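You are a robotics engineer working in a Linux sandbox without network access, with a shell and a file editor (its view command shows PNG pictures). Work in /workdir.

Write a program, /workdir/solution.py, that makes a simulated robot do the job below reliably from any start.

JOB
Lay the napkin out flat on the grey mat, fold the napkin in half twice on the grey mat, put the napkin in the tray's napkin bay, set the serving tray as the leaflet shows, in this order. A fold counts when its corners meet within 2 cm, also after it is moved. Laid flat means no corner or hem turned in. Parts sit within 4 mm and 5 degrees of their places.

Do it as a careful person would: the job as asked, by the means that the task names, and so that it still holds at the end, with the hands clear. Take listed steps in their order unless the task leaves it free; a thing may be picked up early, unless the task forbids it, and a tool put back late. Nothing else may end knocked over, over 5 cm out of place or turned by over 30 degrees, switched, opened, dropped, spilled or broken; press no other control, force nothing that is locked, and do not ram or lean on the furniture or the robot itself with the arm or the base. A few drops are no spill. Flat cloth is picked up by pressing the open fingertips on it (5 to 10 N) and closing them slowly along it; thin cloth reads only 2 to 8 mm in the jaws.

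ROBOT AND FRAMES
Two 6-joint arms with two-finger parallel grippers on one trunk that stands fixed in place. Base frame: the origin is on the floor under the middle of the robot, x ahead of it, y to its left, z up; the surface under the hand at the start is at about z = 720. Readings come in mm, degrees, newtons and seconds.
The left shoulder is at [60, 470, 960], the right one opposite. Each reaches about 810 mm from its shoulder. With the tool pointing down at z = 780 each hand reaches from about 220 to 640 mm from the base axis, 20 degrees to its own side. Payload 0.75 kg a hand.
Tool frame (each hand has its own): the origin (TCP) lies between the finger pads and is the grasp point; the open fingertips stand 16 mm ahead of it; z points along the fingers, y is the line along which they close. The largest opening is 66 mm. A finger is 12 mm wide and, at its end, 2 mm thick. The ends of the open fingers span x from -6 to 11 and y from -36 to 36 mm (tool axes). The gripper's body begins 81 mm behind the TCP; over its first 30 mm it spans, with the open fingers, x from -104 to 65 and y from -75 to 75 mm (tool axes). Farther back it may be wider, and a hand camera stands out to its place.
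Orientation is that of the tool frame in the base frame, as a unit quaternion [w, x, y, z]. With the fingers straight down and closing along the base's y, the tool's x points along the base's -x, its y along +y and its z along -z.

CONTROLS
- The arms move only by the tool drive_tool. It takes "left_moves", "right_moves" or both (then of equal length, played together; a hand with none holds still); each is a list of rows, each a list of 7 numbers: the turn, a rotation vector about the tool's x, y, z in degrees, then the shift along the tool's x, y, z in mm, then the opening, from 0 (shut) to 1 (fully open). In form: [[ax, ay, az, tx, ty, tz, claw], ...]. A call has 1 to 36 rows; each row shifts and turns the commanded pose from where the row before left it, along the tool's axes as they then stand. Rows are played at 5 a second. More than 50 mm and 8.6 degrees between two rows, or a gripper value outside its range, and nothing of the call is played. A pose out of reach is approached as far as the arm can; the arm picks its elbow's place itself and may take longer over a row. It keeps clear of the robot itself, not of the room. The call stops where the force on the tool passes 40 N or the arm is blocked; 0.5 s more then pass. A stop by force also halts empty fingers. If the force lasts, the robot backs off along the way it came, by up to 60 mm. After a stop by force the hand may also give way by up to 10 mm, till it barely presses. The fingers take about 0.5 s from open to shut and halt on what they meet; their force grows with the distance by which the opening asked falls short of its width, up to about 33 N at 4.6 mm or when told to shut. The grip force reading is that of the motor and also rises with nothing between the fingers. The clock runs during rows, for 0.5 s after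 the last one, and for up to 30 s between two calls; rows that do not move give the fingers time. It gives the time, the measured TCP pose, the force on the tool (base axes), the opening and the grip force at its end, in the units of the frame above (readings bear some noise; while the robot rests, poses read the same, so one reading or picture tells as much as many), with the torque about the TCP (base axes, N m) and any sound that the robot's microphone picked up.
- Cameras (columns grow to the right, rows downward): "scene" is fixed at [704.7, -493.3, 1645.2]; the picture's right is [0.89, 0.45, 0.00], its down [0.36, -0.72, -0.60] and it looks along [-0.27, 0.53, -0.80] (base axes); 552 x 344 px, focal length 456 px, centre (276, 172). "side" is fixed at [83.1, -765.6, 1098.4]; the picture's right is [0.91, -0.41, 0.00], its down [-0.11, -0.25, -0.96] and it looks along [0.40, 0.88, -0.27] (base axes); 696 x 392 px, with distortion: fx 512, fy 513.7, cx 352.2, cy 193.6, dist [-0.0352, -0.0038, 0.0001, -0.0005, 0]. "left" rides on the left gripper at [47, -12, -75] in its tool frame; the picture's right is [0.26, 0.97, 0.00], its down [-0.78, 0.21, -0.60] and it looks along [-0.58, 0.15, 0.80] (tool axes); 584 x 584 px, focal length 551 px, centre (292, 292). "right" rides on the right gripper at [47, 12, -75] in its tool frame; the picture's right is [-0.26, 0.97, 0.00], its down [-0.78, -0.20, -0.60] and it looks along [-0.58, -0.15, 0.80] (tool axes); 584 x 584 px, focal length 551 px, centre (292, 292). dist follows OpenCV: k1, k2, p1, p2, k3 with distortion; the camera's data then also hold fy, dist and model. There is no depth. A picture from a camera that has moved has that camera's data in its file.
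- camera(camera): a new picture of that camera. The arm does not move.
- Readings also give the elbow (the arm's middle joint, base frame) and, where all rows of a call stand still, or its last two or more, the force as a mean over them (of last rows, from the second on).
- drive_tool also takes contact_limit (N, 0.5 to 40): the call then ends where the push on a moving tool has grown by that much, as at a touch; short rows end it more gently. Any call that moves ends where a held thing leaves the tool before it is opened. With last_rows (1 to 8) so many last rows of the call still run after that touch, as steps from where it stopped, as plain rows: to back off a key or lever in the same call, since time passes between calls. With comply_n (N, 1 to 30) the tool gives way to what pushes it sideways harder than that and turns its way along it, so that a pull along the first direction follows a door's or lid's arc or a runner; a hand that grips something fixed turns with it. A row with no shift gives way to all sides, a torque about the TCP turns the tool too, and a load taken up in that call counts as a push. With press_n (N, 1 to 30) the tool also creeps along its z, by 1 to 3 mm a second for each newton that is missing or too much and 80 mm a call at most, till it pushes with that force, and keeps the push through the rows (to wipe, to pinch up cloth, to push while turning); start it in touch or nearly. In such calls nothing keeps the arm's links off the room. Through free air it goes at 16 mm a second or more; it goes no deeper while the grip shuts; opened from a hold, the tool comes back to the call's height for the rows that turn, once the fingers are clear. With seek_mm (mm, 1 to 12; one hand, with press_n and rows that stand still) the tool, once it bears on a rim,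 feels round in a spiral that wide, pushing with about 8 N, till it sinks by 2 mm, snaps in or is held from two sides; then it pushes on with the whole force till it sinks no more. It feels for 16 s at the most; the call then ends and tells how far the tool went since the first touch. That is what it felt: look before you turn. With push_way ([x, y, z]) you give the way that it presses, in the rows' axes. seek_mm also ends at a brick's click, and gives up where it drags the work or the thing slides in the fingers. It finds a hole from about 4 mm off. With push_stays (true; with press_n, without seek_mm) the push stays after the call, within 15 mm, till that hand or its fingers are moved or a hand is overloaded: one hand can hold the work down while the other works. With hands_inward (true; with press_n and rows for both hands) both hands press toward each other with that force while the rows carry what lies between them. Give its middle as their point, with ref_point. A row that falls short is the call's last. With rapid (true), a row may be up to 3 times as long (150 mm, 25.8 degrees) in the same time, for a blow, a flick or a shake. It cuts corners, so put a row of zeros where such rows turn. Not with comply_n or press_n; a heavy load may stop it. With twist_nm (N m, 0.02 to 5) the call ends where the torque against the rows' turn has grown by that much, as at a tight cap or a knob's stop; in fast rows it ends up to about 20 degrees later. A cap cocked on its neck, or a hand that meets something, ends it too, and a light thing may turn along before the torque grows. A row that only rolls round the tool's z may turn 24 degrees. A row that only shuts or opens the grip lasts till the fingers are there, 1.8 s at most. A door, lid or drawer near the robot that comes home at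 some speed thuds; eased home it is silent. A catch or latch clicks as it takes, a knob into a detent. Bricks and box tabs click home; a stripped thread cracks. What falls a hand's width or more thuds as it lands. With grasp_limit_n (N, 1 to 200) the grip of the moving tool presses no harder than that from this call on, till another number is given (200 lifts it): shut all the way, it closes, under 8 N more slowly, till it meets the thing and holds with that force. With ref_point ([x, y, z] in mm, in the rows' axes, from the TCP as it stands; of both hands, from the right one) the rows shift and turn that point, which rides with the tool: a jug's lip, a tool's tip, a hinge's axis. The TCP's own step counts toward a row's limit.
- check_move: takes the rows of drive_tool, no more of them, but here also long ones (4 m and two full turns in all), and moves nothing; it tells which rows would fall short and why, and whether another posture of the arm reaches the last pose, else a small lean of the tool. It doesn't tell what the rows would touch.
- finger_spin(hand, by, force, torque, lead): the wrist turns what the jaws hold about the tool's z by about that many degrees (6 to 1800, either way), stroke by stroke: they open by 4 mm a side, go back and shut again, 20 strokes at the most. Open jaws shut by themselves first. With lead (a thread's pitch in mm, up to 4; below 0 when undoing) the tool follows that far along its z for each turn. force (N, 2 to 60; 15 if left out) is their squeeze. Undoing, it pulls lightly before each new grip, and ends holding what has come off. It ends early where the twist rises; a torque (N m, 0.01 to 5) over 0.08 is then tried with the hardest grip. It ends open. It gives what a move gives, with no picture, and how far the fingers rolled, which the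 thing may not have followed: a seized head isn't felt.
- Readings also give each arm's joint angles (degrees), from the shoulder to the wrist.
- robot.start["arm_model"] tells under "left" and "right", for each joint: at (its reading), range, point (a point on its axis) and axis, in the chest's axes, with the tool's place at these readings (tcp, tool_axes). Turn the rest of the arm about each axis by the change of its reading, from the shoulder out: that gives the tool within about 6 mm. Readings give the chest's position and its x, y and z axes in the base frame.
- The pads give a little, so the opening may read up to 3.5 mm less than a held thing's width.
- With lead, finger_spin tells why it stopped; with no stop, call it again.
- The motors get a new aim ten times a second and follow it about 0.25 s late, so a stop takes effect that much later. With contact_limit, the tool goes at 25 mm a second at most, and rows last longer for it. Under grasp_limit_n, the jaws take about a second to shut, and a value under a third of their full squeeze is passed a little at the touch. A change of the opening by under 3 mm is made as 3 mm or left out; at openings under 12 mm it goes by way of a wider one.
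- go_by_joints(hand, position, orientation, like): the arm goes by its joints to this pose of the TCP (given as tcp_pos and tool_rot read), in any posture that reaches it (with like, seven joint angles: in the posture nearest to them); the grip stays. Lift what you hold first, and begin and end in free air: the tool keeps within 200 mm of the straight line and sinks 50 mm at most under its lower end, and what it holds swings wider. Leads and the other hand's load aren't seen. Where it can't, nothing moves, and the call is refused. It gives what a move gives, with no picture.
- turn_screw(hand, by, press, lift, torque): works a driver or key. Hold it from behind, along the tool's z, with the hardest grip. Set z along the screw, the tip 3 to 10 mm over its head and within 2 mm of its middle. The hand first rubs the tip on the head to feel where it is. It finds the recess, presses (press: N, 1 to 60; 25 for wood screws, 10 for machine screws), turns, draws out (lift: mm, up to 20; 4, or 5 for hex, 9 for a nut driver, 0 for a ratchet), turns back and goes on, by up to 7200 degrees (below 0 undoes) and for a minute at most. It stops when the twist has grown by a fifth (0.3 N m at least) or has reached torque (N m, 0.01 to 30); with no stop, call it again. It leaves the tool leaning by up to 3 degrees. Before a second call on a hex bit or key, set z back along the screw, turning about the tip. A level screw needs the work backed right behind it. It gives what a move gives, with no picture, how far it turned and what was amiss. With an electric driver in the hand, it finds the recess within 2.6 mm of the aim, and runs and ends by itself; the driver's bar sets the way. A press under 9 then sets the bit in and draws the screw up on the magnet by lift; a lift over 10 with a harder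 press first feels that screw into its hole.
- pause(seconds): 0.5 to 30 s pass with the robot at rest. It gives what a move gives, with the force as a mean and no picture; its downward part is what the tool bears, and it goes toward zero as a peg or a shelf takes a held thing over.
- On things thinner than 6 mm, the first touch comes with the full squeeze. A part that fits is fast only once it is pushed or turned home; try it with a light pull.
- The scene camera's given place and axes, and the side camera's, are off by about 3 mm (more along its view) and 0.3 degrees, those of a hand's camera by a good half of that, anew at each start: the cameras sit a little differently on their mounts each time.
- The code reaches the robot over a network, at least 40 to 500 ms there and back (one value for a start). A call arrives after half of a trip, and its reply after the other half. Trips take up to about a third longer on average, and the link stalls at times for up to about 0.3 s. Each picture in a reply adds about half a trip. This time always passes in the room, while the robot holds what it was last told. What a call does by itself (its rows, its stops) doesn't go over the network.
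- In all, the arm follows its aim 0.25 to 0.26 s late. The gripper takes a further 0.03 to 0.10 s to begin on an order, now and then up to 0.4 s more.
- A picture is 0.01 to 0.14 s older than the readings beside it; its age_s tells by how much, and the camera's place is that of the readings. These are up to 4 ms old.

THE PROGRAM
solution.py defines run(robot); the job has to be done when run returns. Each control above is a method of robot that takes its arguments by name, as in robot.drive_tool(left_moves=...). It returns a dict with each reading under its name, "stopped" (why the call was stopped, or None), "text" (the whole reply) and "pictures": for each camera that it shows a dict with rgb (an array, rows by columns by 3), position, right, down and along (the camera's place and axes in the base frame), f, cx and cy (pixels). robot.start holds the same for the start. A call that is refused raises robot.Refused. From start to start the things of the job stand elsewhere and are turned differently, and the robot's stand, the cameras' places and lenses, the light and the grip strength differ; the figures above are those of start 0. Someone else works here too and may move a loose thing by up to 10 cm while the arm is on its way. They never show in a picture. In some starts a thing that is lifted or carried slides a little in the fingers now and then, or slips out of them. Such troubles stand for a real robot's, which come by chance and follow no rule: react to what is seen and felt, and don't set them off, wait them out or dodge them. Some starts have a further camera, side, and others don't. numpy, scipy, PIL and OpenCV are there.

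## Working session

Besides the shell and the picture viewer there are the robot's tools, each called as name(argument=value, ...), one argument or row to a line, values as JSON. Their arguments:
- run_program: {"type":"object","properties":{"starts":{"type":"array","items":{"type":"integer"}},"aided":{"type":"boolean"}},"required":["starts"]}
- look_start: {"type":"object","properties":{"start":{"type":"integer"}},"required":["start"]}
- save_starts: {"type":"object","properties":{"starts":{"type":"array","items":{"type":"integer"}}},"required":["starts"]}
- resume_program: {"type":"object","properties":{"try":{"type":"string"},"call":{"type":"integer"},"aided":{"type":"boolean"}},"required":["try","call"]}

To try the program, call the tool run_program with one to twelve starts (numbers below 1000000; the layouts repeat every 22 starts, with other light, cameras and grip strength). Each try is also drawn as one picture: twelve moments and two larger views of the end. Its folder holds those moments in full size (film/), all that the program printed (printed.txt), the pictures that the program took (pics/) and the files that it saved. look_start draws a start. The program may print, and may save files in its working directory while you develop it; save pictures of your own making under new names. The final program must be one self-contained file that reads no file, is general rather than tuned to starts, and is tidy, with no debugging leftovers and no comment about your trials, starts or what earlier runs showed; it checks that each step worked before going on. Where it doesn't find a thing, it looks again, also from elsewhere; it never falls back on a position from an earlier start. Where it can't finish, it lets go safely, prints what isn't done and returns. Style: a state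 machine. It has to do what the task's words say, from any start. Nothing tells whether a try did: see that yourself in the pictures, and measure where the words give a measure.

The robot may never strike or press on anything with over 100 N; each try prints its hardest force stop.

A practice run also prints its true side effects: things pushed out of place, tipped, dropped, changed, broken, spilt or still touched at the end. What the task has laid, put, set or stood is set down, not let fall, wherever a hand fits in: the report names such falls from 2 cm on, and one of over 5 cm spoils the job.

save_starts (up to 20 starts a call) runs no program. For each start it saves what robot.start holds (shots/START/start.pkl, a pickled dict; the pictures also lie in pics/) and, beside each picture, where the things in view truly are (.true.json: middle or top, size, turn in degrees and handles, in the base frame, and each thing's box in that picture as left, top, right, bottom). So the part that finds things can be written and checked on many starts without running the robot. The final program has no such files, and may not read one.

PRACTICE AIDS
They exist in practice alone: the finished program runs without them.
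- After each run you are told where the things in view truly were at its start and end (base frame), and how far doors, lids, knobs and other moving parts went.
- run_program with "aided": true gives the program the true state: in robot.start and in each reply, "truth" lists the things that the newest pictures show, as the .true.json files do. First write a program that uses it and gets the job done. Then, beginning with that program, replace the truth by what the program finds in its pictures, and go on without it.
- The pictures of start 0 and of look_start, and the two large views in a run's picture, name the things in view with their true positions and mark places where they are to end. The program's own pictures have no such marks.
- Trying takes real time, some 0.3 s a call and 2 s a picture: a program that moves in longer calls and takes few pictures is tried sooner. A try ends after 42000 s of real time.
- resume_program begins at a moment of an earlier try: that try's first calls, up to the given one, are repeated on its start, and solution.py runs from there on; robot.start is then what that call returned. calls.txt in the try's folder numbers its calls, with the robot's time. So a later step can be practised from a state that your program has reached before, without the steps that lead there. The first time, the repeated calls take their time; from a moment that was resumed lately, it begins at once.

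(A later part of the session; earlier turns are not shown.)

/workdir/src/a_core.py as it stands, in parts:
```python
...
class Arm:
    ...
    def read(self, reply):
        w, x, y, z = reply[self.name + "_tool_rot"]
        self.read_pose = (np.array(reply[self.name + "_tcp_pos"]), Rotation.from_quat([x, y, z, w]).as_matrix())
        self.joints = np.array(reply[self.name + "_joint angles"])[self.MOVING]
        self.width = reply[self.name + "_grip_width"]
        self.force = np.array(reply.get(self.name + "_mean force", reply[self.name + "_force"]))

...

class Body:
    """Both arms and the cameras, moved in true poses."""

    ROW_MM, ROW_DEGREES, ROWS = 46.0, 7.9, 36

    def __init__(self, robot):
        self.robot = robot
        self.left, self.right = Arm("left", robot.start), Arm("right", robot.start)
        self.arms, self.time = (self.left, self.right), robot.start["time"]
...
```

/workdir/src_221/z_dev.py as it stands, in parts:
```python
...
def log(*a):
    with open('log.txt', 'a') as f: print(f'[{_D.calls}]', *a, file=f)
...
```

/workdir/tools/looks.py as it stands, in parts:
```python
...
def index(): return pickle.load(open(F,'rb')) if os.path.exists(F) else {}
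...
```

View /workdir/view/m.png

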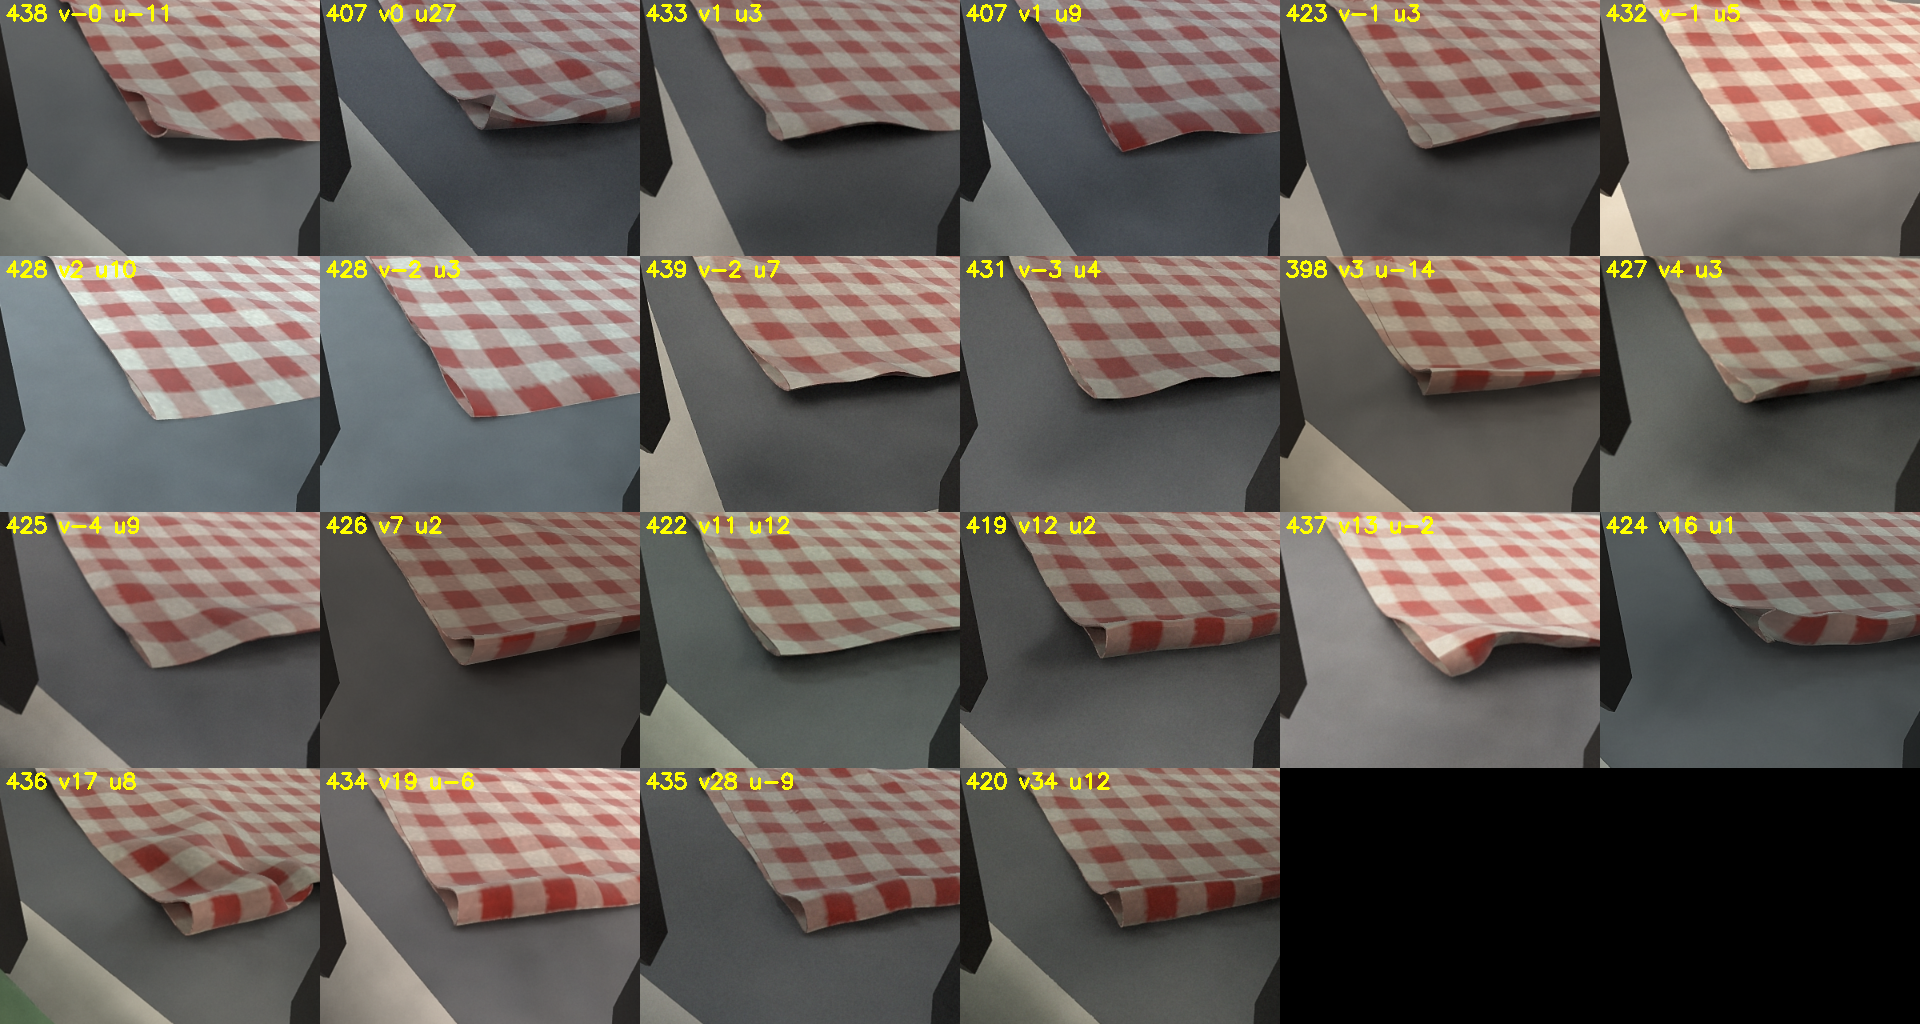

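```bash
cd /workdir; python3 - <<'E'
s=open('src/a_core.py').read()
i=s.index('class Body')
print(s[i:-7500])
E
```

```text
class Body:
    """Both arms and the cameras, moved in true poses."""

    ROW_MM, ROW_DEGREES, ROWS = 46.0, 7.9, 36

    def __init__(self, robot):
        self.robot = robot
        self.left, self.right = Arm("left", robot.start), Arm("right", robot.start)
        self.arms, self.time = (self.left, self.right), robot.start["time"]

    def other(self, arm):
        return self.right if arm is self.left else self.left

    def take(self, reply):
        for arm in self.arms:
            arm.read(reply)
        self.time = reply["time"]
        return reply

    def view(self, camera):
        arm = camera if isinstance(camera, Arm) else None
        name = arm.name if arm else camera
        return View(name, self.robot.camera(camera=name)["pictures"][name], arm)

    def wait(self, seconds):
        self.take(self.robot.pause(seconds=seconds))

    def drive(self, aims, **options):
        """Play rows through the aims, {arm: [(place, axes, opening), ...]} as the motors read them.

        Returns why they were cut short, or None.
        """
        count = len(next(iter(aims.values())))
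        for first in range(0, count, self.ROWS):
            moves = {arm.name + "_moves": [arm.row(*pose) for pose in poses[first:first + self.ROWS]] for arm, poses in aims.items()}
            reply = self.take(self.robot.drive_tool(**moves, **options))
            stopped = reply["stopped"] or next((key for key in reply if "out of reach" in key), None)
            if stopped:
                for arm in aims:
                    arm.command, arm.slack = arm.read_pose, np.zeros(6)
                return stopped
        return None

    def follow(self, curves, speed=200.0, **options):
        """Move along curves, {arm: t -> (joint angles, opening)} with t from 0 to 1, at up to speed mm/s."""
        gaps = {}
        for arm, curve in curves.items():
            p, R = arm.chain(curve(0)[0] - arm.offsets)[:2]
            gaps[arm] = arm.command[0] - p, turn_vector(arm.command[1] @ R.T)

        def aims_at(arm, times):
            for t in times:
                q, opening = curves[arm](t)
                p, R = arm.chain(q - arm.offsets)[:2]
                left = max(0.0, 1 - 4 * t)
                yield p + gaps[arm][0] * left, turn(gaps[arm][1] * left) @ R, opening

        fine = np.linspace(0, 1, 61)
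        effort = np.zeros(len(fine) - 1)
        for arm, curve in curves.items():
            poses = list(aims_at(arm, fine))
            effort = np.maximum(effort, np.abs(np.diff([curve(t)[0] for t in fine], axis=0)).max(1) / 14)
            effort = np.maximum(effort, [max(norm(b[0] - a[0]) / min(speed / 5, self.ROW_MM),
                                             norm(turn_vector(a[1].T @ b[1])) / self.ROW_DEGREES)
                                         for a, b in zip(poses, poses[1:])])
        done = np.concatenate([[0], np.cumsum(effort + 1e-6)])
        ramp = 2 if done[-1] > 2 else 0
        for count in range(int(np.ceil(done[-1])) + ramp, 400):
            steps = np.minimum(np.minimum(np.arange(count) + 1, count - np.arange(count)), ramp + 1)
            times = np.interp(np.cumsum(steps) / steps.sum() * done[-1], done, fine)
            aims = {arm: list(aims_at(arm, times)) for arm in curves}
            if all(norm(b[0] - a[0]) < 49.5 and norm(turn_vector(a[1].T @ b[1])) < 8.5
                   for arm, poses in aims.items() for a, b in zip([arm.command] + poses, poses)):
                return self.drive(aims, **options)
        raise Trouble("no smooth way was found for the arm")

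    def route(self, arm, *stops):
        """A curve from here through stops (place, axes, opening); None keeps a value."""
        joints, openings = [arm.joints + arm.offsets], [arm.opening]
        for p, R, opening in stops:
            if R is None:
                R = arm.nearest_attitude(p, *arm.stance(*arm.chain(joints[-1])[:2]))
            joints += list(arm.line(joints[-1], p, R)[1:])
            openings.append(openings[-1] if opening is None else opening)
        table = np.column_stack([joints, np.interp(np.linspace(0, 1, len(joints)), np.linspace(0, 1, len(openings)), openings)])

        def curve(t):
            row = np.array([np.interp(t, np.linspace(0, 1, len(table)), column) for column in table.T])
            return row[:6], row[6]
        return curve

    def move(self, stops, **options):
        """Take arms through their stops, {arm: [stop, ...]}; a way that falls short is taken up again."""
        for _ in range(3):
            stopped = self.follow({arm: self.route(arm, *way) for arm, way in stops.items()}, **options)
            if not stopped:
                return
            for arm in stops:
                if f"({arm.name} hand): the held thing left" in stopped:
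                    self.grip(arm, max(arm.width, 24))
            if "out of reach" not in stopped:
                raise Trouble(stopped)
            stops = {arm: way[-1:] for arm, way in stops.items()}
        raise Trouble("an arm did not get where it was sent")

    def go(self, arm, *stops, **options):
        self.move({arm: stops}, **options)

    def go_both(self, left_stops, right_stops, **options):
        self.move({self.left: left_stops, self.right: right_stops}, **options)

    def grip(self, arm, opening, rows=1, **options):
        return self.drive({arm: [(*arm.command, w) for w in np.linspace(arm.opening, opening, rows + 1)[1:]]},
                          **options)

    def play_joints(self, arm, aims):
        """Send the motors through (joint angles, opening), in as many rows as that takes."""
        poses = [(*arm.command, arm.opening)]
        for q, opening in aims:
            (last_p, last_R, last_opening), (p, R) = poses[-1], arm.chain(q - arm.offsets)[:2]
            twist = turn_vector(R @ last_R.T)
            for share in np.linspace(0, 1, 2 + int(max(norm(p - last_p) / self.ROW_MM, norm(twist) / self.ROW_DEGREES)))[1:]:
                poses.append((last_p + (p - last_p) * share, turn(twist * share) @ last_R, last_opening + (opening - last_opening) * share))
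        return self.drive({arm: poses[1:]})

    def feel_friction(self, arm):
        """Come to the present posture from either side, to learn how far friction holds the shoulder and the elbow back."""
        q, lags = arm.posture(*arm.command) + arm.offsets, []
        for way in (1, -1):
            self.play_joints(arm, [(q - way * step, arm.opening) for step in (2, 4, 4, 3, 2, 1.2, 0.5, 0)])
            arm.gauge()
            lags.append(arm.lag)
        log('   friction', arm.name, np.round((lags[0] - lags[1]) / 2 / arm.play(q), 2).tolist(), np.round((lags[0] + lags[1]) / 2, 2).tolist())  #D
        arm.friction[1:3] *= np.clip((lags[0] - lags[1]) / 2 / arm.play(q), 0.3, 2)[1:3]

    def trace(self, arm, poses, newtons=0.0):
        """Take a free hand exactly through poses (place, axes): each joint is sent ahead by its play, the way it turns."""
        arm.gauge()
        last, pulled, aims = arm.solve(*arm.pose, arm.joints), arm.slack, []
        play = arm.play(last)
        sag = arm.lag - play * pulled
        for p, R in poses:
            q = arm.posture(p, R)
            moved = np.abs(q - last) > 0.12
            pulled, last = np.where(moved, np.sign(q - last), pulled), np.where(moved, q, last)
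            arm.lag = sag + play * pulled
            aims.append((q + arm.yielding(q, newtons) + arm.lag, arm.opening))
        return self.play_joints(arm, aims)

    def settle(self, arm, p, R=None, within=1.5, tries=3):
        """Work off what the soft joints lag behind a pose."""
        for _ in range(tries):
            here, axes = arm.pose
            twist = np.zeros(3) if R is None else turn_vector(R @ axes.T)
            if norm(p - here) < within and norm(twist) < within / 2:
                break
            step = (p - here) * min(1.0, 20 / max(norm(p - here), 1e-6))
            if self.drive({arm: [(arm.command[0] + step, turn(np.clip(twist, -3, 3)) @ arm.command[1], arm.opening)]}):
                break

    def bear(self, arm, poses, newtons):
        """Press the fingertips down through poses (place of the tips, axes, opening)."""
        postures = [(arm.posture(tips - R[:, 2] * TIP, R), opening) for tips, R, opening in poses]
        return self.play_joints(arm, [(q + arm.yielding(q, newtons) + arm.lag, opening) for q, opening in postures])

    def touch(self, arm, spot, R, opening, within=2.0, straddle=0.0):
        """Set the fingertips down on a spot, coming at least that far apart; returns the spot at the height at which they met it."""
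        over, miss, wide = spot - R[:, 2] * TIP,
```

```bash
cd /workdir; head -c 19900 src/f_cloth.py
```

```text
# ------------------------------------------------------ handling the napkin

CLOTH = TABLE + 1       # where the fingertips meet flat cloth
ANY_ROLL = (0, 90, -90, 155, -155)
PATIENCE = 4800.0       # after so many seconds the napkin is not taken up anew


class NapkinSteps:
    """The states that take the napkin from a heap to the tray's bay. Each returns the next one."""

    def look_down(self, spot, height=500.0, level=CLOTH, beyond=-np.inf, wide=False):
        """See the lying napkin from above: all of it that lies to the left of beyond."""
        arm, spot, views = self.left, at(spot, TABLE), []
        spots = [spot + heading(arm.azimuth(spot) + side) * 100 for side in (-90, 90)] if wide else [spot]
        while len(views) < len(spots):
            self.body.go(arm, arm.overlooking(spots[len(views)], height), speed=230)
            _D.tag = 'down'  #D
            views.append(self.body.view(arm))
            if len(views) == len(spots):
                napkin = Lying(views, level)
                hidden = napkin.hidden[napkin.hidden[:, 1] > beyond]
                if len(hidden) > 4 and len(views) < 6:
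                    spots.append(at(hidden[np.argmax(norm(hidden[:, None] - spots).min(1))], TABLE))
        self.napkin_place = napkin.frame.middle
        nap('   seen', False); log('   views', len(views), 'share', round(napkin.share, 2), 'size', napkin.frame.size, 'yaw', round(napkin.frame.yaw, 1), 'at', napkin.frame.middle[:2])  #D
        return napkin

    def look_round(self, arm, grip, level, distance):
        """See the lower end of the hanging napkin from three sides."""
        target = at(grip, level)
        stops = {angle: arm.sighting(target - heading(arm.azimuth(target) + angle) * distance, target)
                 for angle in range(-80, 81, 5)}
        stops = {angle: stop for angle, stop in stops.items() if stop and (90 if level > 1000 else 240) < stop[0][0] < 560}
        if not stops:
            raise Trouble("the hanging napkin cannot be looked at")
        least, most = min(stops) + 40, max(stops) - 40
        middle = np.clip(0, least, most) if least < most else (least + most) / 2
        views = []
        for angle in (middle - 40, middle, middle + 40):
            self.body.go(arm, stops[min(stops, key=lambda other: abs(other - angle))], speed=240)
            _D.tag = 'round!'  #D
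            views.append(self.body.view(arm))
        hanging = Hanging(views, grip)
        nap('   hang', False); log('   grip', grip, 'tip', hanging.tip, hanging.sure)  #D
        return hanging

    def rest(self, arm):
        return arm.aim((260, 300 * arm.side, 1050), 30, opening=JAW)

    def find_napkin(self):
        """Look for the napkin all over the table."""
        views = []
        for arm, ys in ((self.right, (-250, -50)), (self.left, (100, 350, 620))):
            self.body.go_both([self.rest(self.left)], [self.rest(self.right)], speed=230)
            for y in ys:
                self.body.go(arm, arm.overlooking(np.array([430, y, TABLE]), 500), speed=230)
                views.append(self.body.view(arm))
        self.napkin_place = Lying(views, TABLE + 15).frame.middle
        return "lift_napkin"

    def lift_napkin(self):
        """Pinch the napkin where it sticks out farthest, which is at a corner or near one."""
        body, left = self.body, self.left
        if body.time > PATIENCE:
            return "finish"
        self.visits.clear()
        body.go(self.right, self.rest(self.right), speed=230)
        napkin = self.look_down(self.napkin_place, 420, BAY_FLOOR + 3)
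        middle = napkin.points.mean(0)
        inward, depth = (24, 6) if self.tray.margin(middle) > 0 else (42, 24)
        spots = napkin.outline + unit(middle - napkin.outline) * inward
        awkward = ((self.bay.margin(spots) < 32) & (self.tray.margin(spots) > -40) | (spots[:, 0] < 250)
                   | (norm((spots - left.shoulder)[:, :2]) > 650) | (norm(spots - self.missed) < 20) | (napkin.depth(spots) < depth))
        scores = (norm(spots - middle) if self.wanted is None else -norm(spots - self.wanted)) - 1000 * awkward
        spot = spots[scores.argmax()]
        if napkin.share > 0.6:
            # Held a little beside a corner, the napkin hangs with its side corners apart.
            spot = spots[np.argmax(scores - 1000 * (norm(spots - spot) < 25))]
        floor = BAY_FLOOR if self.bay.margin(spot) > 0 else TRAY_TOP if self.tray.margin(spot) > 0 else TABLE
        spot = self.missed = at(spot, floor + 1)
        yaw = left.standing_yaw(spot, left.handy(spot, bearing(spot - middle), 50))
        body.pinch(left, spot, left.standing(spot, yaw), 40 if floor > TABLE else 58, within=5)
        self.missed, self.wanted = np.zeros(3), None
        body.go(left, left.aim(at(spot, TABLE + 120), 15), left.aim(at(middle, TABLE + 450), 60))
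        self.napkin_place = np.array([360.0, 100.0, TABLE])
        return "take_hem"

    def hands(self):
        """The hand that holds the napkin, and the other one."""
        for arm in self.body.arms:
            if arm.holds:
                return arm, self.body.other(arm)
        raise Trouble("the napkin slipped from the hand")

    def hang_up(self):
        """Hold the napkin so that its tip hangs before the other hand's camera, and see it there."""
        holder, taker = self.hands()
        high = np.array([320.0, 130.0 * holder.side, 1400.0 if holder is self.left else 1560.0])
        self.body.move({holder: [holder.aim(high, 80)], taker: [self.rest(taker)]})
        for _ in range(2):
            try:
                self.hanging = self.look_round(taker, holder.place, 1100, 340)
                rise = min(1100 - self.hanging.tip[2], 1570 - high[2])
                if abs(rise) < 50 and self.hanging.sure:
                    return "pass_tip"
            except Trouble:
                rise = -150
            high = high + rise * UP
            self.body.go(holder, holder.aim(high, 80))
        self.hanging = self.look_round(taker, holder.place, 1110, 340)
        return "pass_tip"

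    def pass_tip(self):
        """Take the hanging napkin's lowest tip, a corner, with the free hand, and let it hang from that."""
        body, (holder, taker) = self.body, self.hands()
        hanging, side = self.hanging, holder.side
        spot = hanging.tip + np.clip(hanging.section(15)[0] - hanging.tip, -8, 15) * [0.7, 0.7, 1]
        half = hanging.section(27)[1]
        R = min((taker.nearest_attitude(spot - 25 * UP, 155, roll) for roll in (0, -30, 30, -55, 55)),
                key=lambda axes: max(abs(axes[:, 1] @ half), 12))
        log('   half', half, 'across', round(abs(R[:, 1] @ half)))  #D
        self.close_on(taker, spot - R[:, 2] * 3, R, R[:, 2] * 60 + 10 * UP)
        length, low, high = holder.place[2] - taker.place[2], taker.place, np.array([340.0, 40.0 * side, 1410.0])
        body.move({holder: [holder.aim(low + length * np.array([0, 0.65 * side, 0.4]), 60),
                            holder.aim(high + length * np.array([0, 0.6 * side, -0.55]), 50)],
                   taker: [taker.aim(low + [0, -20 * side, 40], 110), taker.aim(high, 90)]})
        body.grip(holder, JAW)
        body.go(holder, holder.aim(holder.place + [-30, 100 * side, -60], 50))
        return "take_hem"

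    def close_on(self, arm, grip, R, way):
        """Come along a way to hanging cloth and close on it."""
        lean, roll, side = arm.stance(grip, R)
        before = (grip - way, R if arm.reaches(grip - way, R) else arm.nearest_attitude(grip - way, lean, roll, side), JAW)
        self.body.go(arm, before)
        _D.tag = 'near!'; self.body.view(arm)  #D
        self.body.go(arm, (grip - unit(way) * 6, R, JAW), speed=120)
        self.body.settle(arm, grip, within=3)
        _D.tag = 'at!'; self.body.view(arm)  #D
        self.body.grip(arm, 0, 2)
        show(arm, '   closed')  #D
        if not arm.holds:
            self.body.go(arm, before)
            raise Trouble("the fingers missed the hanging napkin")

    def take_hem(self):
        """With one corner in the left hand, take a hem close to the opposite corner, where it hangs singly."""
        left, right = self.left, self.right
        if self.hands()[0] is right:
            return "hang_up"
        self.body.go(left, left.aim((340, 40, 1460), 90))
        try:
            hanging = self.look_round(right, left.place, 980, 290)
        except Trouble:
            hanging = None
        if not hanging or left.place[2] - hanging.tip[2] < 1.17 * NAPKIN:
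            return "hang_up"
        middle, half = hanging.section(48)
        options = []
        for hem in (middle + half, middle - half):
            for off in range(-40, 41, 10):
                for lean in (115, 100, 85, 70):
                    yaw = bearing(middle - hem) + off
                    R = facing(yaw, lean)
                    grip = hanging.tip + (hem - hanging.tip) * 0.5 + R[:, 2] * 4
                    if right.reaches(grip, R) and right.reaches(grip - R[:, 2] * 70, R):
                        awkward = max(0, abs(wrap(yaw - right.azimuth(grip) - 10)) - 30)
                        options.append((abs(off) + 0.5 * (115 - lean) + 0.6 * awkward, grip, R))
        if not options:
            raise Trouble("no hem of the hanging napkin is within reach")
        _, grip, R = min(options, key=lambda option: option[0])
        log('   section', middle, half, 'grip', grip, 'yaw', round(bearing(R[:, 2])))  #D
        self.close_on(right, grip, R, R[:, 2] * 70)
        return "lay_double"

    def lay_double(self):
        """Lay the napkin down doubled on a slant, which leaves a neighbour of the right hand's corner bare."""
        body, left, right = self.body, self.left, self.right
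        chord = min(norm(left.place - right.place), 456)
        radius = 765 + np.clip(0.75 * (self.mat.middle[1] - 520), -120, 0)
        low = np.array([330.0, 20.0, 1020.0])
        lefts = [left.aim(low + (chord - 15) * unit([0.1, 0.4, 0.9]), 80),
                 left.aim(low + [0, 40, 10] + (chord - 15) * unit([0.2, 0.9, 0.5]), 50, -50)]
        rights = [right.rolled(low, 130, -80), right.rolled(low + [0, 40, 10], 110, -90)]
        for azimuth, height, slack in ((72, 315, 8), (68.5, 265, 8), (61, 140, 8), (57, 45, 36)):
            way = heading(azimuth)
            lefts.append(left.aim(at(right.shoulder + way * (radius + chord - slack), TABLE + height), 0, azimuth - 180))
            rights.append(right.rolled(at(right.shoulder + way * radius, TABLE + max(height, 180)), 70, -90))
        body.go_both(lefts[:3], rights[:3], speed=170)
        body.wait(0.5)
        nap('hung')  #D
        body.go_both(lefts[3:], rights[3:], speed=130)
        if not left.holds or not right.holds:
            raise Trouble("the napkin slipped from a hand")
        self.bare_side = bearing(left.tips - right.tips) + 118
        body.grip(left, JAW, 2)
        body.go(left, left.aim(left.place + [0, 30, 120]))
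        return "take_neighbour"

    def take_neighbour(self):
        """Pinch the bare corner with the left hand."""
        body, left, right = self.body, self.left, self.right
        napkin = self.look_down(right.tips + heading(self.bare_side - 63) * 240, 400, beyond=np.inf)
        corner, hems, cut = napkin.corner(self.bare_side)
        held, free = sorted(hems, key=lambda hem: -hem @ unit(right.tips - corner))
        log('   corner', corner, 'cut', round(cut), 'apart', round(norm(corner - right.tips)), 'held', round(bearing(held)), round(bearing(right.tips - corner)))  #D
        spot = corner + free * 33 + held * 14
        if (cut > 26.5 or not 0.55 < norm(corner - right.tips) / NAPKIN < 1.1 or self.tray.margin(spot) > -32
                or held @ unit(at(right.tips - corner, 0)) < 0.9):
            raise Trouble("no neighbouring corner lies bare")
        try:
            body.pinch(left, spot, left.standing(spot, bearing(held)), 40, within=4)
        except Trouble:
            spot = spot + free * 8 + held * 6
            body.pinch(left, spot, left.standing(spot, bearing(held)), 50, within=4)
        if left.width > 2.95:
            body.let_go(left)
            raise Trouble("two corners were pinched together")
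        body.go(left, left.aim(left.place + 80 * UP + 20 * held, 0, bearing(held)), speed=120)
        if cut < 13 and self.visits["take_neighbour"] < 4 and napkin.has_like_hems(corner, hems):
            # The cloth folds truer when such a corner is the right hand's, so the napkin is hung from this one.
            log('   like hems')  #D
            body.grip(right, JAW, 2)
            body.go_both([left.aim(at(spot, TABLE + 480), 60)], [self.rest(right)])
            return "take_hem"
        return "lay_flat"

    def lay_flat(self):
        """Hold the napkin up by two neighbouring corners and draw it down toward the robot."""
        body, left, right = self.body, self.left, self.right
        far, near = right.within_reach(min(645, self.mat.middle[0] + 150), 768), right.within_reach(312, 686)
        back = unit(at(far - near, 0))
        across = np.cross(UP, back)

        def pair(p, lean, roll, drop=0.0):
            return left.aim(p + across * 335 - drop * UP, 0, bearing(-across)), right.rolled(p, lean, roll)

        high = pair(far + 400 * UP, 70, -165)
        body.go_both([left.aim((520, 450, 1080), 0, -100), high[0]], [right.rolled((500, 120, 1100), 70, -130), high[1]], speed=170)
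        body.wait(1.5)
        nap('curtain')  #D
        body.go_both(*zip(pair(far - back * 22 + 370 * UP, 70, -165), pair((far + near) / 2 + 200 * UP, 60, -160),
                          pair(near + back * 52 + 72 * UP, 48, -150, 15), pair(near + 42 * UP, 40, -150, 2)), speed=150)
        nap('laid')  #D
        if not left.holds or not right.holds:
            raise Trouble("the napkin slipped from a hand")
        body.grip(right, 30, 2)
        body.go(right, (right.place - right.pose[1][:, 2] * 90 - back * 20, None, None))
        body.smooth_out(left, back * 14)
        body.go(right, self.rest(right), speed=230)
        self.napkin_place = near + (back + across) * NAPKIN / 2
        return "spread"

    def clearance(self, outline):
        """How far an outline keeps inside the mat and off the tray."""
        return np.minimum(self.mat.margin(outline), -self.tray.margin(outline)).min(-1)

    def pressable(self, spots):
        return (self.tray.margin(spots) < -45) & (norm((spots - self.left.shoulder)[..., :2]) < 640) & (spots[..., 0] > 235)

    def shift(self, napkin, size, cost):
        """Slide the napkin by that spot and way which bring it to the frame of least cost; it turns as it trails the fingers."""
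        frame = napkin.frame
        spots = napkin.points[np.abs(napkin.depth(napkin.points) - 32) < CELL]
        spots = spots[self.pressable(spots)]
        if not len(spots):
            raise Trouble("the napkin cannot be slid from where it lies")
        spots = spots[np.unique(bearing(spots - frame.middle) // 9, return_index=True)[1], None, None]
        lever, lead = norm(spots - frame.middle), bearing(spots - frame.middle)
        skew, run = np.arange(-56.0, 57, 4)[:, None], np.arange(20.0, 330, 8)
        trail = lever + frame.size @ frame.size / 12 / lever
        turned = skew - 2 * np.degrees(np.arctan(np.tan(np.radians(skew) / 2) * np.exp(-run / trail)))
        goals = spots + heading(lead + skew) * run[:, None]
        ends = Frame(goals - heading(lead + turned) * lever[..., None], frame.yaw + turned, size)
        costs = cost(ends) + 0.02 * run + 0.006 * skew ** 2 + 1e4 * ~self.pressable(goals)
        best = np.unravel_index(costs.argmin(), costs.shape)
        log('   shift', spots[best[0], 0, 0], goals[best], 'skew', skew[best[1]], 'to', ends.middle[best], round(ends.yaw[best]))  #D
        self.body.slide(self.left, spots[best[0], 0, 0], goals[best], turned[best])
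        self.napkin_place, self.napkin_yaw = ends.middle[best], ends.yaw[best]

    def pull(self, napkin, way, moved=0.0):
        """Slide the napkin straight that way by its leading edge."""
        way, middle = at(way, 0), napkin.points.mean(0) + moved
        spots = napkin.points[napkin.depth(napkin.points) > 30] + moved
        spots = spots[self.pressable(spots) & self.pressable(spots + way)]
        if not len(spots):
            raise Trouble("the napkin cannot be slid from where it lies")
        spot = spots[np.argmax((spots - middle) @ way - 2 * norm(np.cross(spots - middle, way)))]
        log('   pull', spot, way)  #D
        self.body.slide(self.left, spot, spot + way)
        self.napkin_place = napkin.frame.middle + moved + way

    def bring_onto_mat(self, napkin, squaring):
        """Slide the open napkin clear onto the mat and close to the right arm; squaring is the cost of a degree askew."""
        def cost(frame):
            too_near, askew = 240 - frame.corners[..., 0].min(-1), np.abs(wrap(frame.yaw - self.mat.yaw, 90)) - 10
            return (0.07 * norm(frame.middle - self.right.shoulder) - np.minimum(self.clearance(frame.outline), 24)
                    + np.maximum(too_near, 0) + squaring * np.maximum(askew, 0))
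        self.shift(napkin, (NAPKIN, NAPKIN), cost)

    def fetch_corner(self, napkin, index):
        """Slide the open napkin until that corner is within the left hand's reach, if need be a little off the mat."""
        def cost(frame):
            on_mat, off_tray = self.mat.margin(frame.outline).min(-1), -self.tray.margin(frame.outline).max(-1)
            too_far = norm((frame.corners[..., index, :] - self.left.shoulder)[..., :2]) - 630
            lacks = np.maximum([too_far, 10 - on_mat, -25 - on_mat, 14 - off_tray, 215 - frame.corners[..., 0].min(-1)], 0)
            return np.tensordot([1, 0.3, 2, 2, 2], lacks, 1)
        self.shift(napkin, (NAPKIN, NAPKIN), cost)

    def turn_out(self, corner, out, cut):
        """Lift a corner that lies tucked under, and set it down tip first."""
        body, left = self.body, self.left
        spot = corner - out * (2 * cut + 14)
        R = left.standing(spot, left.standing_yaw(spot, bearing(out)))
        body.pinch(left, spot, R, 50, within=4)
        body.go(left, left.poised(spot + out * 20 + 45 * UP, turn(np.cross(out, UP) * 25) @ R), speed=100)
        nap('ear'); pic(body, left, 'ear')  #D
        body.go(left, left.poised(spot + out * 12 + 24 * UP, R), speed=100)
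        body.smooth_out(left, -out * 20)

    def spread(self):
        """Slide the napkin onto the mat and work out its ripples and turned corners."""
        tugs = stretches = shifts = 0
        ears, fetched = np.zeros(4, int), None
        for _ in range(18):
            napkin = self.look_down(self.napkin_place, wide=True)
            if napkin.share < (0.84 if tugs else 0.7):
                raise Trouble("the napkin does not lie open")
            if fetched is None and self.clearance(napkin.outline) < 5:
                self.bring_onto_mat(napkin, 7 if shifts >= 2 else 0)
                shifts += 1
                continue
            corners, hems, cuts = napkin.corners()
            lacks, self.wanted = NAPKIN - norm(corners - np.roll(corners, 1, 0)), corners[0]
            short, long = sorted(corners[2:] - corners[:2], key=norm)
            log('   sides', NAPKIN - lacks, 'cuts', np.round(cuts), 'diagonals', round(norm(short)), round(norm(long)))  #D
            turned = cuts - np.where(ears > 0, 13, 9.5)
            worst = turned.argmax() if fetched is None else fetched
            open_wide = fetched is not None or napkin.share > 0.94 and (lacks.max() < 12 or cuts.max() > 20)
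            if open_wide and turned[worst] > 0 and ears[worst] < 4:
                out = -unit(hems[worst].sum(0))
                if fetched is None and norm((corners[worst] - self.left.shoulder)[:2]) > 655:
                    log('   fetch', worst)  #D
                    self.fetch_corner(na
```

```bash
cd /workdir; for d in runs/225_start* runs/221_start*; do if grep -q '!! spread' $d/log.txt; then echo "#### $d"; python3 - $d <<'E'
import sys,re
L=open(sys.argv[1]+'/log.txt').read().split('\n')
for i,l in enumerate(L):
    if '!! spread' in l:
        j=i
        while '== spread' not in L[j]: j-=1
        for m in L[j:i+1]:
            if re.search(r'== |sides|!!|   ear \d|pull|shift|fetch|share',m): print(m[:130])
E
fi; done | head -150
```

```text
#### runs/225_start398
[514] == spread t=1031.5 real=2609
[518]    views 2 share 0.94 size [356.3 402.9] yaw -21.4 at [506.8 257.9]
[518]    shift [534. 416. 721.] [517.9 563.1 721. ] skew [16.] to [507.5 403.  720. ] -15
[531]    views 3 share 0.96 size [357.7 398. ] yaw -16.0 at [508.3 394. ]
[531]    shift [672. 448. 721.] [690.5 455.6 721. ] skew [4.] to [527.  400.8 720. ] -16
[544]    views 3 share 0.95 size [359.5 385.3] yaw -17.0 at [531.1 405.9]
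[544]    sides [371.9 353.3 385.6 355.7] cuts [ 7. 14.  4.  7.] diagonals 513 524
[544]    pull [442. 590. 721.] [-33.7  72.5   0. ]
[557]    views 3 share 0.97 size [361.8 386.5] yaw -17.4 at [499.4 462.9]
[557]    shift [500. 298. 721.] [544.8 226.9 721. ] skew [32.] to [522.9 390.4 720. ] -10
[570]    views 3 share 0.95 size [356.1 388.5] yaw -9.0 at [522.2 395.9]
[570]    sides [378.7 347.1 388.8 355.6] cuts [ 7. 10.  5.  5.] diagonals 515 525
[570]    pull [406. 572. 721.] [-27.4  41.9   0. ]
[577]    pull [602.6 271.9 721. ] [ 27.4 -41.9   0. ]
[588]    views 2 share 0.96 size [356. 386.] yaw -9.3 at [524.4 388.1]
[588]    sides [378.9 356.  386.1 354. ] cuts [ 6. 14.  5.  8.] diagonals 521 522
[588]    pull [408. 568. 721.] [-43.8  67.    0. ]
[601]    views 3 share 0.97 size [361.  386.4] yaw -10.3 at [484.1 453. ]
[601]    shift [486. 290. 721.] [490.9 230.2 721. ] skew [4.] to [487.  393.2 720. ] -10
[614]    views 3 share 0.96 size [354.4 388.3] yaw -8.7 at [482.6 396.7]
[614]    sides [379.2 354.2 388.  353.6] cuts [ 6. 14.  5.  5.] diagonals 520 523
[614] !! spread the napkin does not lie flat
#### runs/225_start418
[450] == spread t=849.2 real=2679
[454]    views 2 share 0.86 size [367.3 383.1] yaw -18.9 at [513.7 271.4]
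[454]    shift [490. 430. 721.] [456.2 655.5 721. ] skew [0.] to [480.  496.9 720. ] -19
[469]    views 4 share 0.96 size [374.  390.4] yaw -18.9 at [481.7 474.3]
[469]    sides [373.  353.1 387.1 375.1] cuts [ 7. 28.  6. 17.] diagonals 511 541
[469]    ear 1 1
[484]    views 4 share 0.96 size [375.2 390. ] yaw -18.9 at [482.1 473.7]
[484]    sides [374.6 371.1 368.9 376.7] cuts [ 8. 30.  5. 18.] diagonals 513 541
[484]    ear 1 2
[504]    views 3 share 0.9 size [377.8 382. ] yaw -15.4 at [499.6 443.1]
[504]    sides [380.9 307.6 366.1 379.7] cuts [ 8. 25.  5. 17.] diagonals 485 527
[504]    pull [428. 626. 721.] [-25.4  75.8   0. ]
[519]    views 4 share 0.98 size [377.1 385.9] yaw -17.4 at [472.5 517.6]
[519]    sides [379.  371.4 371.  378. ] cuts [ 6. 25.  7. 17.] diagonals 520 540
[519]    ear 1 3
[534]    views 4 share 0.98 size [377.8 385.8] yaw -17.3 at [472.6 517.9]
[534]    sides [379.1 364.8 375.2 379. ] cuts [ 7. 24.  7. 18.] diagonals 519 540
[534]    ear 1 4
[554]    views 3 share 0.92 size [379.  382.1] yaw -13.2 at [493.8 486.2]
[554]    sides [382.1 314.2 368.2 380.3] cuts [ 8. 15.  5. 17.] diagonals 492 528
[554]    pull [414. 668. 721.] [-28.4  74.8   0. ]
[569]    views 4 share 0.99 size [379.7 382.2] yaw -14.9 at [462.5 558.7]
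[569]    sides [378.3 365.3 378.  379.4] cuts [ 8. 21.  6. 18.] diagonals 523 539
[569]    ear 3 1
[584]    views 4 share 0.99 size [379.7 382.2] yaw -14.9 at [462.5 558.7]
[584]    sides [374.8 370.2 371.6 379.4] cuts [ 8. 20.  6. 19.] diagonals 519 539
[584] !! spread the napkin does not lie flat
#### runs/225_start422
[544] == spread t=1055.4 real=2715
[548]    views 2 share 0.47 size [482.8 250.5] yaw 21.2 at [475.1 360.1]
[548] !! spread the napkin does not lie open
#### runs/225_start433
[468] == spread t=824.4 real=2090
[472]    views 2 share 0.92 size [378.7 378.6] yaw -21.0 at [522.5 250.1]
[472]    shift [572. 398. 721.] [606.2 582.9 721. ] skew [8.] to [566.3 432.1 720. ] -17
[485]    views 3 share 0.92 size [370.9 385. ] yaw -19.6 at [556.9 428.5]
[485]    sides [350.5 373.7 381.8 364.5] cuts [ 3.  6. 10. 19.] diagonals 518 521
[485]    pull [622. 312. 721.] [ 34.6 -72.1   0. ]
[498]    views 3 share 0.89 size [383.6 373.9] yaw -18.3 at [595.3 366. ]
[498]    shift [514. 526. 721.] [476.  600.9 721. ] skew [0.] to [557.3 440.9 720. ] -18
[511]    views 3 share 0.93 size [375.7 381.5] yaw -18.6 at [562.9 432.7]
[511]    sides [358.5 372.5 382.2 365.8] cuts [ 4.  7. 10. 19.] diagonals 523 523
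[511]    pull [624. 314. 721.] [ 33.8 -72.5   0. ]
[524]    views 3 share 0.89 size [380.7 375. ] yaw -17.8 at [601.5 367.9]
[524]    shift [518. 532. 721.] [439.2 579.4 721. ] skew [32.] to [544.3 428.3 720. ] -10
[537]    views 3 share 0.93 size [375.2 383.5] yaw -8.5 at [549.6 424.1]
[537]    sides [356.4 371.6 380.5 366.9] cuts [ 4.  8. 10. 17.] diagonals 520 523
[537] !! spread the napkin does not lie flat
#### runs/225_start438
[85] == spread t=175.4 real=555
[89]    views 2 share 0.68 size [349.9 355.2] yaw -22.2 at [513.4 269.3]
[89] !! spread the napkin does not lie open
#### runs/221_start421
[82] == spread t=151.9 real=433
[86]    views 2 share 0.99 size [375.3 394.2] yaw -19.6 at [522.6 264.8]
[86]    shift [648. 388. 721.] [682.5 426.9 721. ] skew [4.] to [558.4 302.4 720. ] -19
[97]    views 2 share 0.99 size [378.9 384.6] yaw -18.4 at [553.5 292.5]
[97]    sides [367.2 372.1 380.  377. ] cuts [ 4. 25.  5. 16.] diagonals 519 538
[97]    fetch 1
[97]    shift [528. 460. 721.] [392.9 578.9 721. ] skew [40.] to [465.8 426.  720. ] -2
[108]    views 2 share 0.99 size [374.3 387.8] yaw 0.4 at [480.8 415.9]
[108]    sides [371.2 373.5 375.4 377.8] cuts [ 5. 24. 12. 14.] diagonals 519 540
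[108]    ear 1 1
[119]    views 2 share 0.99 size [375.9 388.2] yaw 0.3 at [479.9 416. ]
[119]    shift [530. 266. 721.] [565.  130.5 721. ] skew [-4.] to [518.7 281.6 720. ] -1
[134]    views 4 share 1.01 size [380.5 380.8] yaw 3.8 at [513.9 299.1]
[134]    sides [372.  376.8 378.  373.9] cuts [ 5. 11.  5. 15.] diagonals 524 537
[134]    ear 3 1
[147]    views 3 share 1.0 size [377.1 384.3] yaw 3.0 at [514.1 298.8]
[147]    sides [370.6 376.3 378.2 371.5] cuts [ 5. 12.  5. 15.] diagonals 521 537
[147]    ear 3 2
[161]    views 3 share 0.99 size [381.9 380.4] yaw 3.3 at [506.3 305. ]
[161]    sides [361.8 380.4 380.8 369.5] cuts [ 5. 12.  7. 16.] diagonals 518 536
[161]    ear 3 3
[174]    views 3 share 0.98 size [380.9 380.4] yaw 3.1 at [506.3 304. ]
[174]    sides [359.5 381.8 379.2 368.3] cuts [ 5. 12.  6. 17.] diagonals 517 536
[174]    pull [574. 246. 721.] [ 60.8 -52.    0. ]
[189]    views 4 share 1.0 size [377.9 397.3] yaw 3.2 at [567.7 257.2]
[189]    shift [406. 390. 721.] [365.8 423.  721. ] skew [0.] to [527.5 290.2 720. ] 3
[202]    views 3 share 1.02 size [384.9 391.2] yaw 4.8 at [543.  274.4]
[202]    sides [390.4 377.8 379.7 382.4] cuts [15. 11.  6. 16.] diagonals 535 547
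[202]    ear 0 1
[217]    views 4 share 1.01 size [382.7 379.4] yaw 4.8 at [543.3 280.4]
[217]    sides [374.7 371.8 379.2 382.2] cuts [ 6. 12.  6. 16.] diagonals 532 534
[217]    ear 3 4
[239]    views 4 share 0.94 size [379.4 380.5] yaw 6.0 at [513.6 302.3]
[239]    sides [332.3 380.4 381.8 352.1] cuts [ 5. 12.  5. 14.] diagonals 498 522
[239]    pull [578. 254. 721.] [ 65.  -46.6   0. ]
[254]    views 4 share 0.92 size [389.7 382.7] yaw 9.5 at [578.1 254.7]
[254]    shift [476. 396. 721.] [440.9 444.6 721. ] skew [0.] to [542.9 303.3 720. ] 9
[267]    views 3 share 1.01 size [379.3 382.5] yaw 6.8 at [547.1 293. ]
[267]    sides [371.9 372.4 380.4 375.6] cuts [ 5. 10.  7. 13.] diagonals 527 534
[267] !! spread the napkin does not lie flat
[378] == spread t=639.3 real=1498
[382]    views 2 share 0.98 size [376.5 389.9] yaw -21.7 at [515.  261.5]
[382]    shift [638. 382. 721.] [686.6 429.6 721. ] skew [0.] to [563.6 309.1 720. ] -22
[393]    views 2 share 0.99 size [378.9 385.1] yaw -23.0 at [557.5 298.1]
[393]    sides [367. 373. 379. 379.] cuts [ 3. 17.  5. 25.] diagonals 521 538
[393]    ear 3 1
[404]    views 2 share 0.99 size [378.1 384.9] yaw -23.1 at [557.6 298.4]
[404]    sides [368.2 372.5 379.4 370.4] cuts [ 3. 17.  5. 16.] diagonals 516 537
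[404]    fetch 1
[404]    shift [468. 476. 721.] [432.4 560.8 721. ] skew [-4.] to [518.9 381.7 720. ] -24
[417]    views 3 share 1.01 size [388.6 379.5] yaw -24.3 at [525.3 356.6]
[417]    sides [375.5 376.  375.8 385.3] cuts [11. 17.  4. 19.] diagonals 530 540
[417]    ear 1 1
[436]    views 3 share 1.0 size [386.6 380.1] yaw -24.2 at [525.5 356.1]
[436]    shift [554. 178. 721.] [602.1 130.  721. ] skew [36.] to [553.3 303.6 720. ] -18
[449]    views 3 share 1.01 size [385.  382.8] yaw -14.2 at [550.3 311.2]
[449]    sides [377.6 374.2 377.6 381.7] cuts [ 4. 17.  5. 20.] diagonals 528 540
[449]    ear 3 2
[469]    views 3 share 0.95 size [378.9 379.5] yaw -15.9 at [532.5 341.6]
[469]    sides [344.7 381.2 378.7 353.1] cuts [13. 17.  5. 30.] diagonals 497 532
[469]    ear 3 3
[480]    views 2 share 0.97 size [378.9 380.3] yaw -15.9 at [532.4 341.5]
[480]    sides [353.8 381.6 379.1 357.3] cuts [13. 15.  5. 21.] diagonals 507 533
[480]    ear 3 4
[498]    views 2 share 0.93 size [380.1 379.1] yaw -14.9 at [525.9 347.5]
[498]    shift [554. 178. 721.] [579.7 123.8 721. ] skew [16.] to [543.5 291.8 720. ] -12
[509]    views 2 share 1.0 size [380.7 383.2] yaw -10.6 at [546.1 302.5]
[509]    sides [369.2 377.3 379.6 374.8] cuts [ 5. 16.  5. 18.] diagonals 522 539
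[509] !! spread the napkin does not lie flat
#### runs/221_start429
[84] == spread t=153.8 real=437
[88]    views 2 share 0.97 size [388.5 378.3] yaw -23.6 at [526.9 249.8]
[88]    shift [576. 396. 721.] [597.5 582.8 721. ] skew [12.] to [562.4 432.6 720. ] -18
```

```bash
cd /workdir; cat tools/geo.py | head -60; cat src/c_plan.py | head -70; grep -h "peek" runs/22[15]_start*/log.txt | awk '{print $3,$4}' | sort | uniq -c
```

```text
import sys;sys.path.insert(0,'/workdir/tools')
import os;os.path.exists("/workdir/view/m.png") and os.remove("/workdir/view/m.png")
from mont import *
from scipy.spatial.transform import Rotation as Rot
from scipy.optimize import least_squares
np.set_printoptions(suppress=True,precision=2,linewidth=200)
def camR(p):
    R=np.array([p['right'],p['down'],p['along']]).T
    u,_,vt=np.linalg.svd(R); return u@vt
def proj(p,X,R=None,C=None):
    R=camR(p) if R is None else R; C=p['position'] if C is None else C
    c=(np.atleast_2d(X)-C)@R
    x=c[:,:2]/c[:,2:]
    if 'dist' in p:
        k=p['dist'];r2=(x**2).sum(1,keepdims=True);x=x*(1+k[0]*r2+k[1]*r2**2)
    return x*[p['f'],p.get('fy',p['f'])]+[p['cx'],p['cy']]
def circ(c,r,n=40):
    a=np.linspace(0,2*np.pi,n);return np.c_[c[0]+r*np.cos(a),c[1]+r*np.sin(a),np.full(n,c[2])]
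def trayT(t):
    a=np.radians(t['yaw']+90);R=np.array([[np.cos(a),-np.sin(a),0],[np.sin(a),np.cos(a),0],[0,0,1]])
    return lambda X:np.atleast_2d(X)@R.T+[t['centre'][0],t['centre'][1],0]
def draw(im,p,X,col=(0,255,255),R=None,C=None,s=1):
    R_=camR(p) if R is None else R; C_=p['position'] if C is None else C
    if (((X-C_)@R_)[:,2]<10).any(): return
    u=proj(p,X,R,C)
    cv2.polylines(im,[np.round((u*s-0.5)*16).astype(np.int32)],False,col,1,cv2.LINE_AA,4)
def overlay(p,T,R=None,C=None):
    im=p['rgb'].copy();f=trayT(T['serving tray'])
    rect=np.array([[-165,-135,740],[165,-135,740],[165,135,740],[-165,135,740],[-165,-135,740.]])
    for i in range(4): draw(im,p,f(np.linspace(rect[i],rect[i+1],2)),R=R,C=C)
    for k,r,z in [('salt pot',22,766),('oregano pot',22,766),('pepper pot',22,766),('oil cruet',11,815),('blue lid',22,728),('green lid',22,728),('black lid',22,728),('yellow stopper',11.5,744)]:
        draw(im,p,circ([*T[k]['centre'][:2],z],r),R=R,C=C)
    return im
def ortho(p,x0,x1,y0,y1,z,res=1.0,f=None,R=None,C=None):
    xs=np.arange(x1,x0,-res);ys=np.arange(y1,y0,-res)
    X=np.stack([*np.meshgrid(xs,ys,indexing='ij'),np.full((len(xs),len(ys)),float(z))],-1).reshape(-1,3)
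    if f: X=f(X)
    u=(proj(p,X,R,C)-0.5).reshape(len(xs),len(ys),2).astype(np.float32)
    return cv2.remap(p['rgb'],u[...,0],u[...,1],cv2.INTER_CUBIC)
def grid(im,x1,y1,res,step=50):
    im=im.copy()
    for x in np.arange(np.floor(x1/step)*step,x1-im.shape[0]*res,-step):
        r=int((x1-x)/res);cv2.line(im,(0,r),(12,r),(0,255,255),1);cv2.putText(im,str(int(x)),(14,r+4),0,0.4,(0,255,255),1)
    for y in np.arange(np.floor(y1/step)*step,y1-im.shape[1]*res,-step):
        r=int((y1-y)/res);cv2.line(im,(r,0),(r,12),(0,255,255),1);cv2.putText(im,str(int(y)),(r-10,24),0,0.4,(0,255,255),1)
    return im
import types
def lib():
    m=types.ModuleType('lib'); src=''.join(open(f).read() for f in sorted(glob.glob('/workdir/src/[a-y]_*.py')))
    m.log=print; exec(compile(src,'lib','exec'),m.__dict__); return m
_model=load(0)['arm_model']
def mkview(S,p):
    arm=None
    if p['cam'] in('left','right'):
        st=dict(p['read']);st['arm_model']=_model
        arm=S.Arm(p['cam'],st)
        if 'cal' in p: arm.offsets,arm.mount=p['cal'][p['cam']]
    return S.View(p['cam'],p,arm)
def tr(p,name):
    for t in p['truth'] or []:


# ------------------------------------------------------ the table from above

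CELL = 2.0
PLAN_CORNER, PLAN_CELLS = np.array([130.0, -560.0]), (390, 740)
MAT_SIZE, TRAY_SIZE = np.array([540.0, 560.0]), np.array([330.0, 270.0])
TRAY_TOP, BAY_FLOOR = TABLE + 20, TABLE + 6


def plan(level):
    """A grid of points over the table: rows run along x, columns along y."""
    cells = np.moveaxis(np.indices(PLAN_CELLS), 0, -1)
    return np.dstack([PLAN_CORNER + cells * CELL, np.full(PLAN_CELLS, level)])


def mosaic(views, images, points):
    """What most of the views show at the points."""
    with warnings.catch_warnings(action="ignore"):
        return np.nanmedian([view.shows(image, points) for view, image in zip(views, images)], 0)


def disc(size):
    size = max(int(size), 1) | 1
    return cv2.getStructuringElement(cv2.MORPH_ELLIPSE, (size, size))


def smoothed(layer, reach):
    """The mean of the known cells round each cell of a plan."""
    known = np.isfinite(layer)
    total, weight = (cv2.GaussianBlur(np.where(known, values, 0).astype(np.float32), (0, 0), reach / CELL) for values in (layer, 1))
    return total / np.where(weight > 0, weight, np.nan)


def balanced(view):
    """The picture, smoothed a little and rid of its colour cast."""
    rgb = cv2.GaussianBlur(view.rgb.astype(np.float32), (0, 0), 0.9)
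    pixels = rgb[view.free() > 0][::7]
    pixels = pixels[(pixels.max(1) < 245) & (pixels.min(1) > 45) & (pixels.min(1) > 0.72 * pixels.max(1))]
    cast = np.median(pixels / pixels.mean(1, keepdims=True), 0) if len(pixels) > 500 else 1.0
    return rgb / np.float32(cast)


class Frame:
    """A rectangle on the table, or an array of them."""

    def __init__(self, middle, yaw, size):
        self.middle, self.yaw, self.size = at(middle, TABLE), yaw, np.asarray(size)

    def place(self, x, y, z=TABLE):
        x, y = np.asarray(x)[..., None], np.asarray(y)[..., None]
        return at(self.middle + heading(self.yaw) * x + heading(self.yaw + 90) * y, z)

    def own(self, points):
        return ((np.asarray(points) - self.middle) @ turn(0, 0, self.yaw))[..., :2]

    def margin(self, points):
        """How far the points lie inside the rectangle."""
        return (self.size / 2 - np.abs(self.own(points))).min(-1)

    @property
    def corners(self):
        return np.stack([self.place(*(self.size / 2 * signs)) for signs in ([-1, -1], [1, -1], [1, 1], [-1, 1])], -2)

    @property
    def outline(self):
        return np.concatenate(np.linspace(self.corners, np.roll(self.corners, 1, -2), 8, endpoint=False), -2)

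    @classmethod
    def found(cls, evidence, size, yaws):
     30 150 35
```

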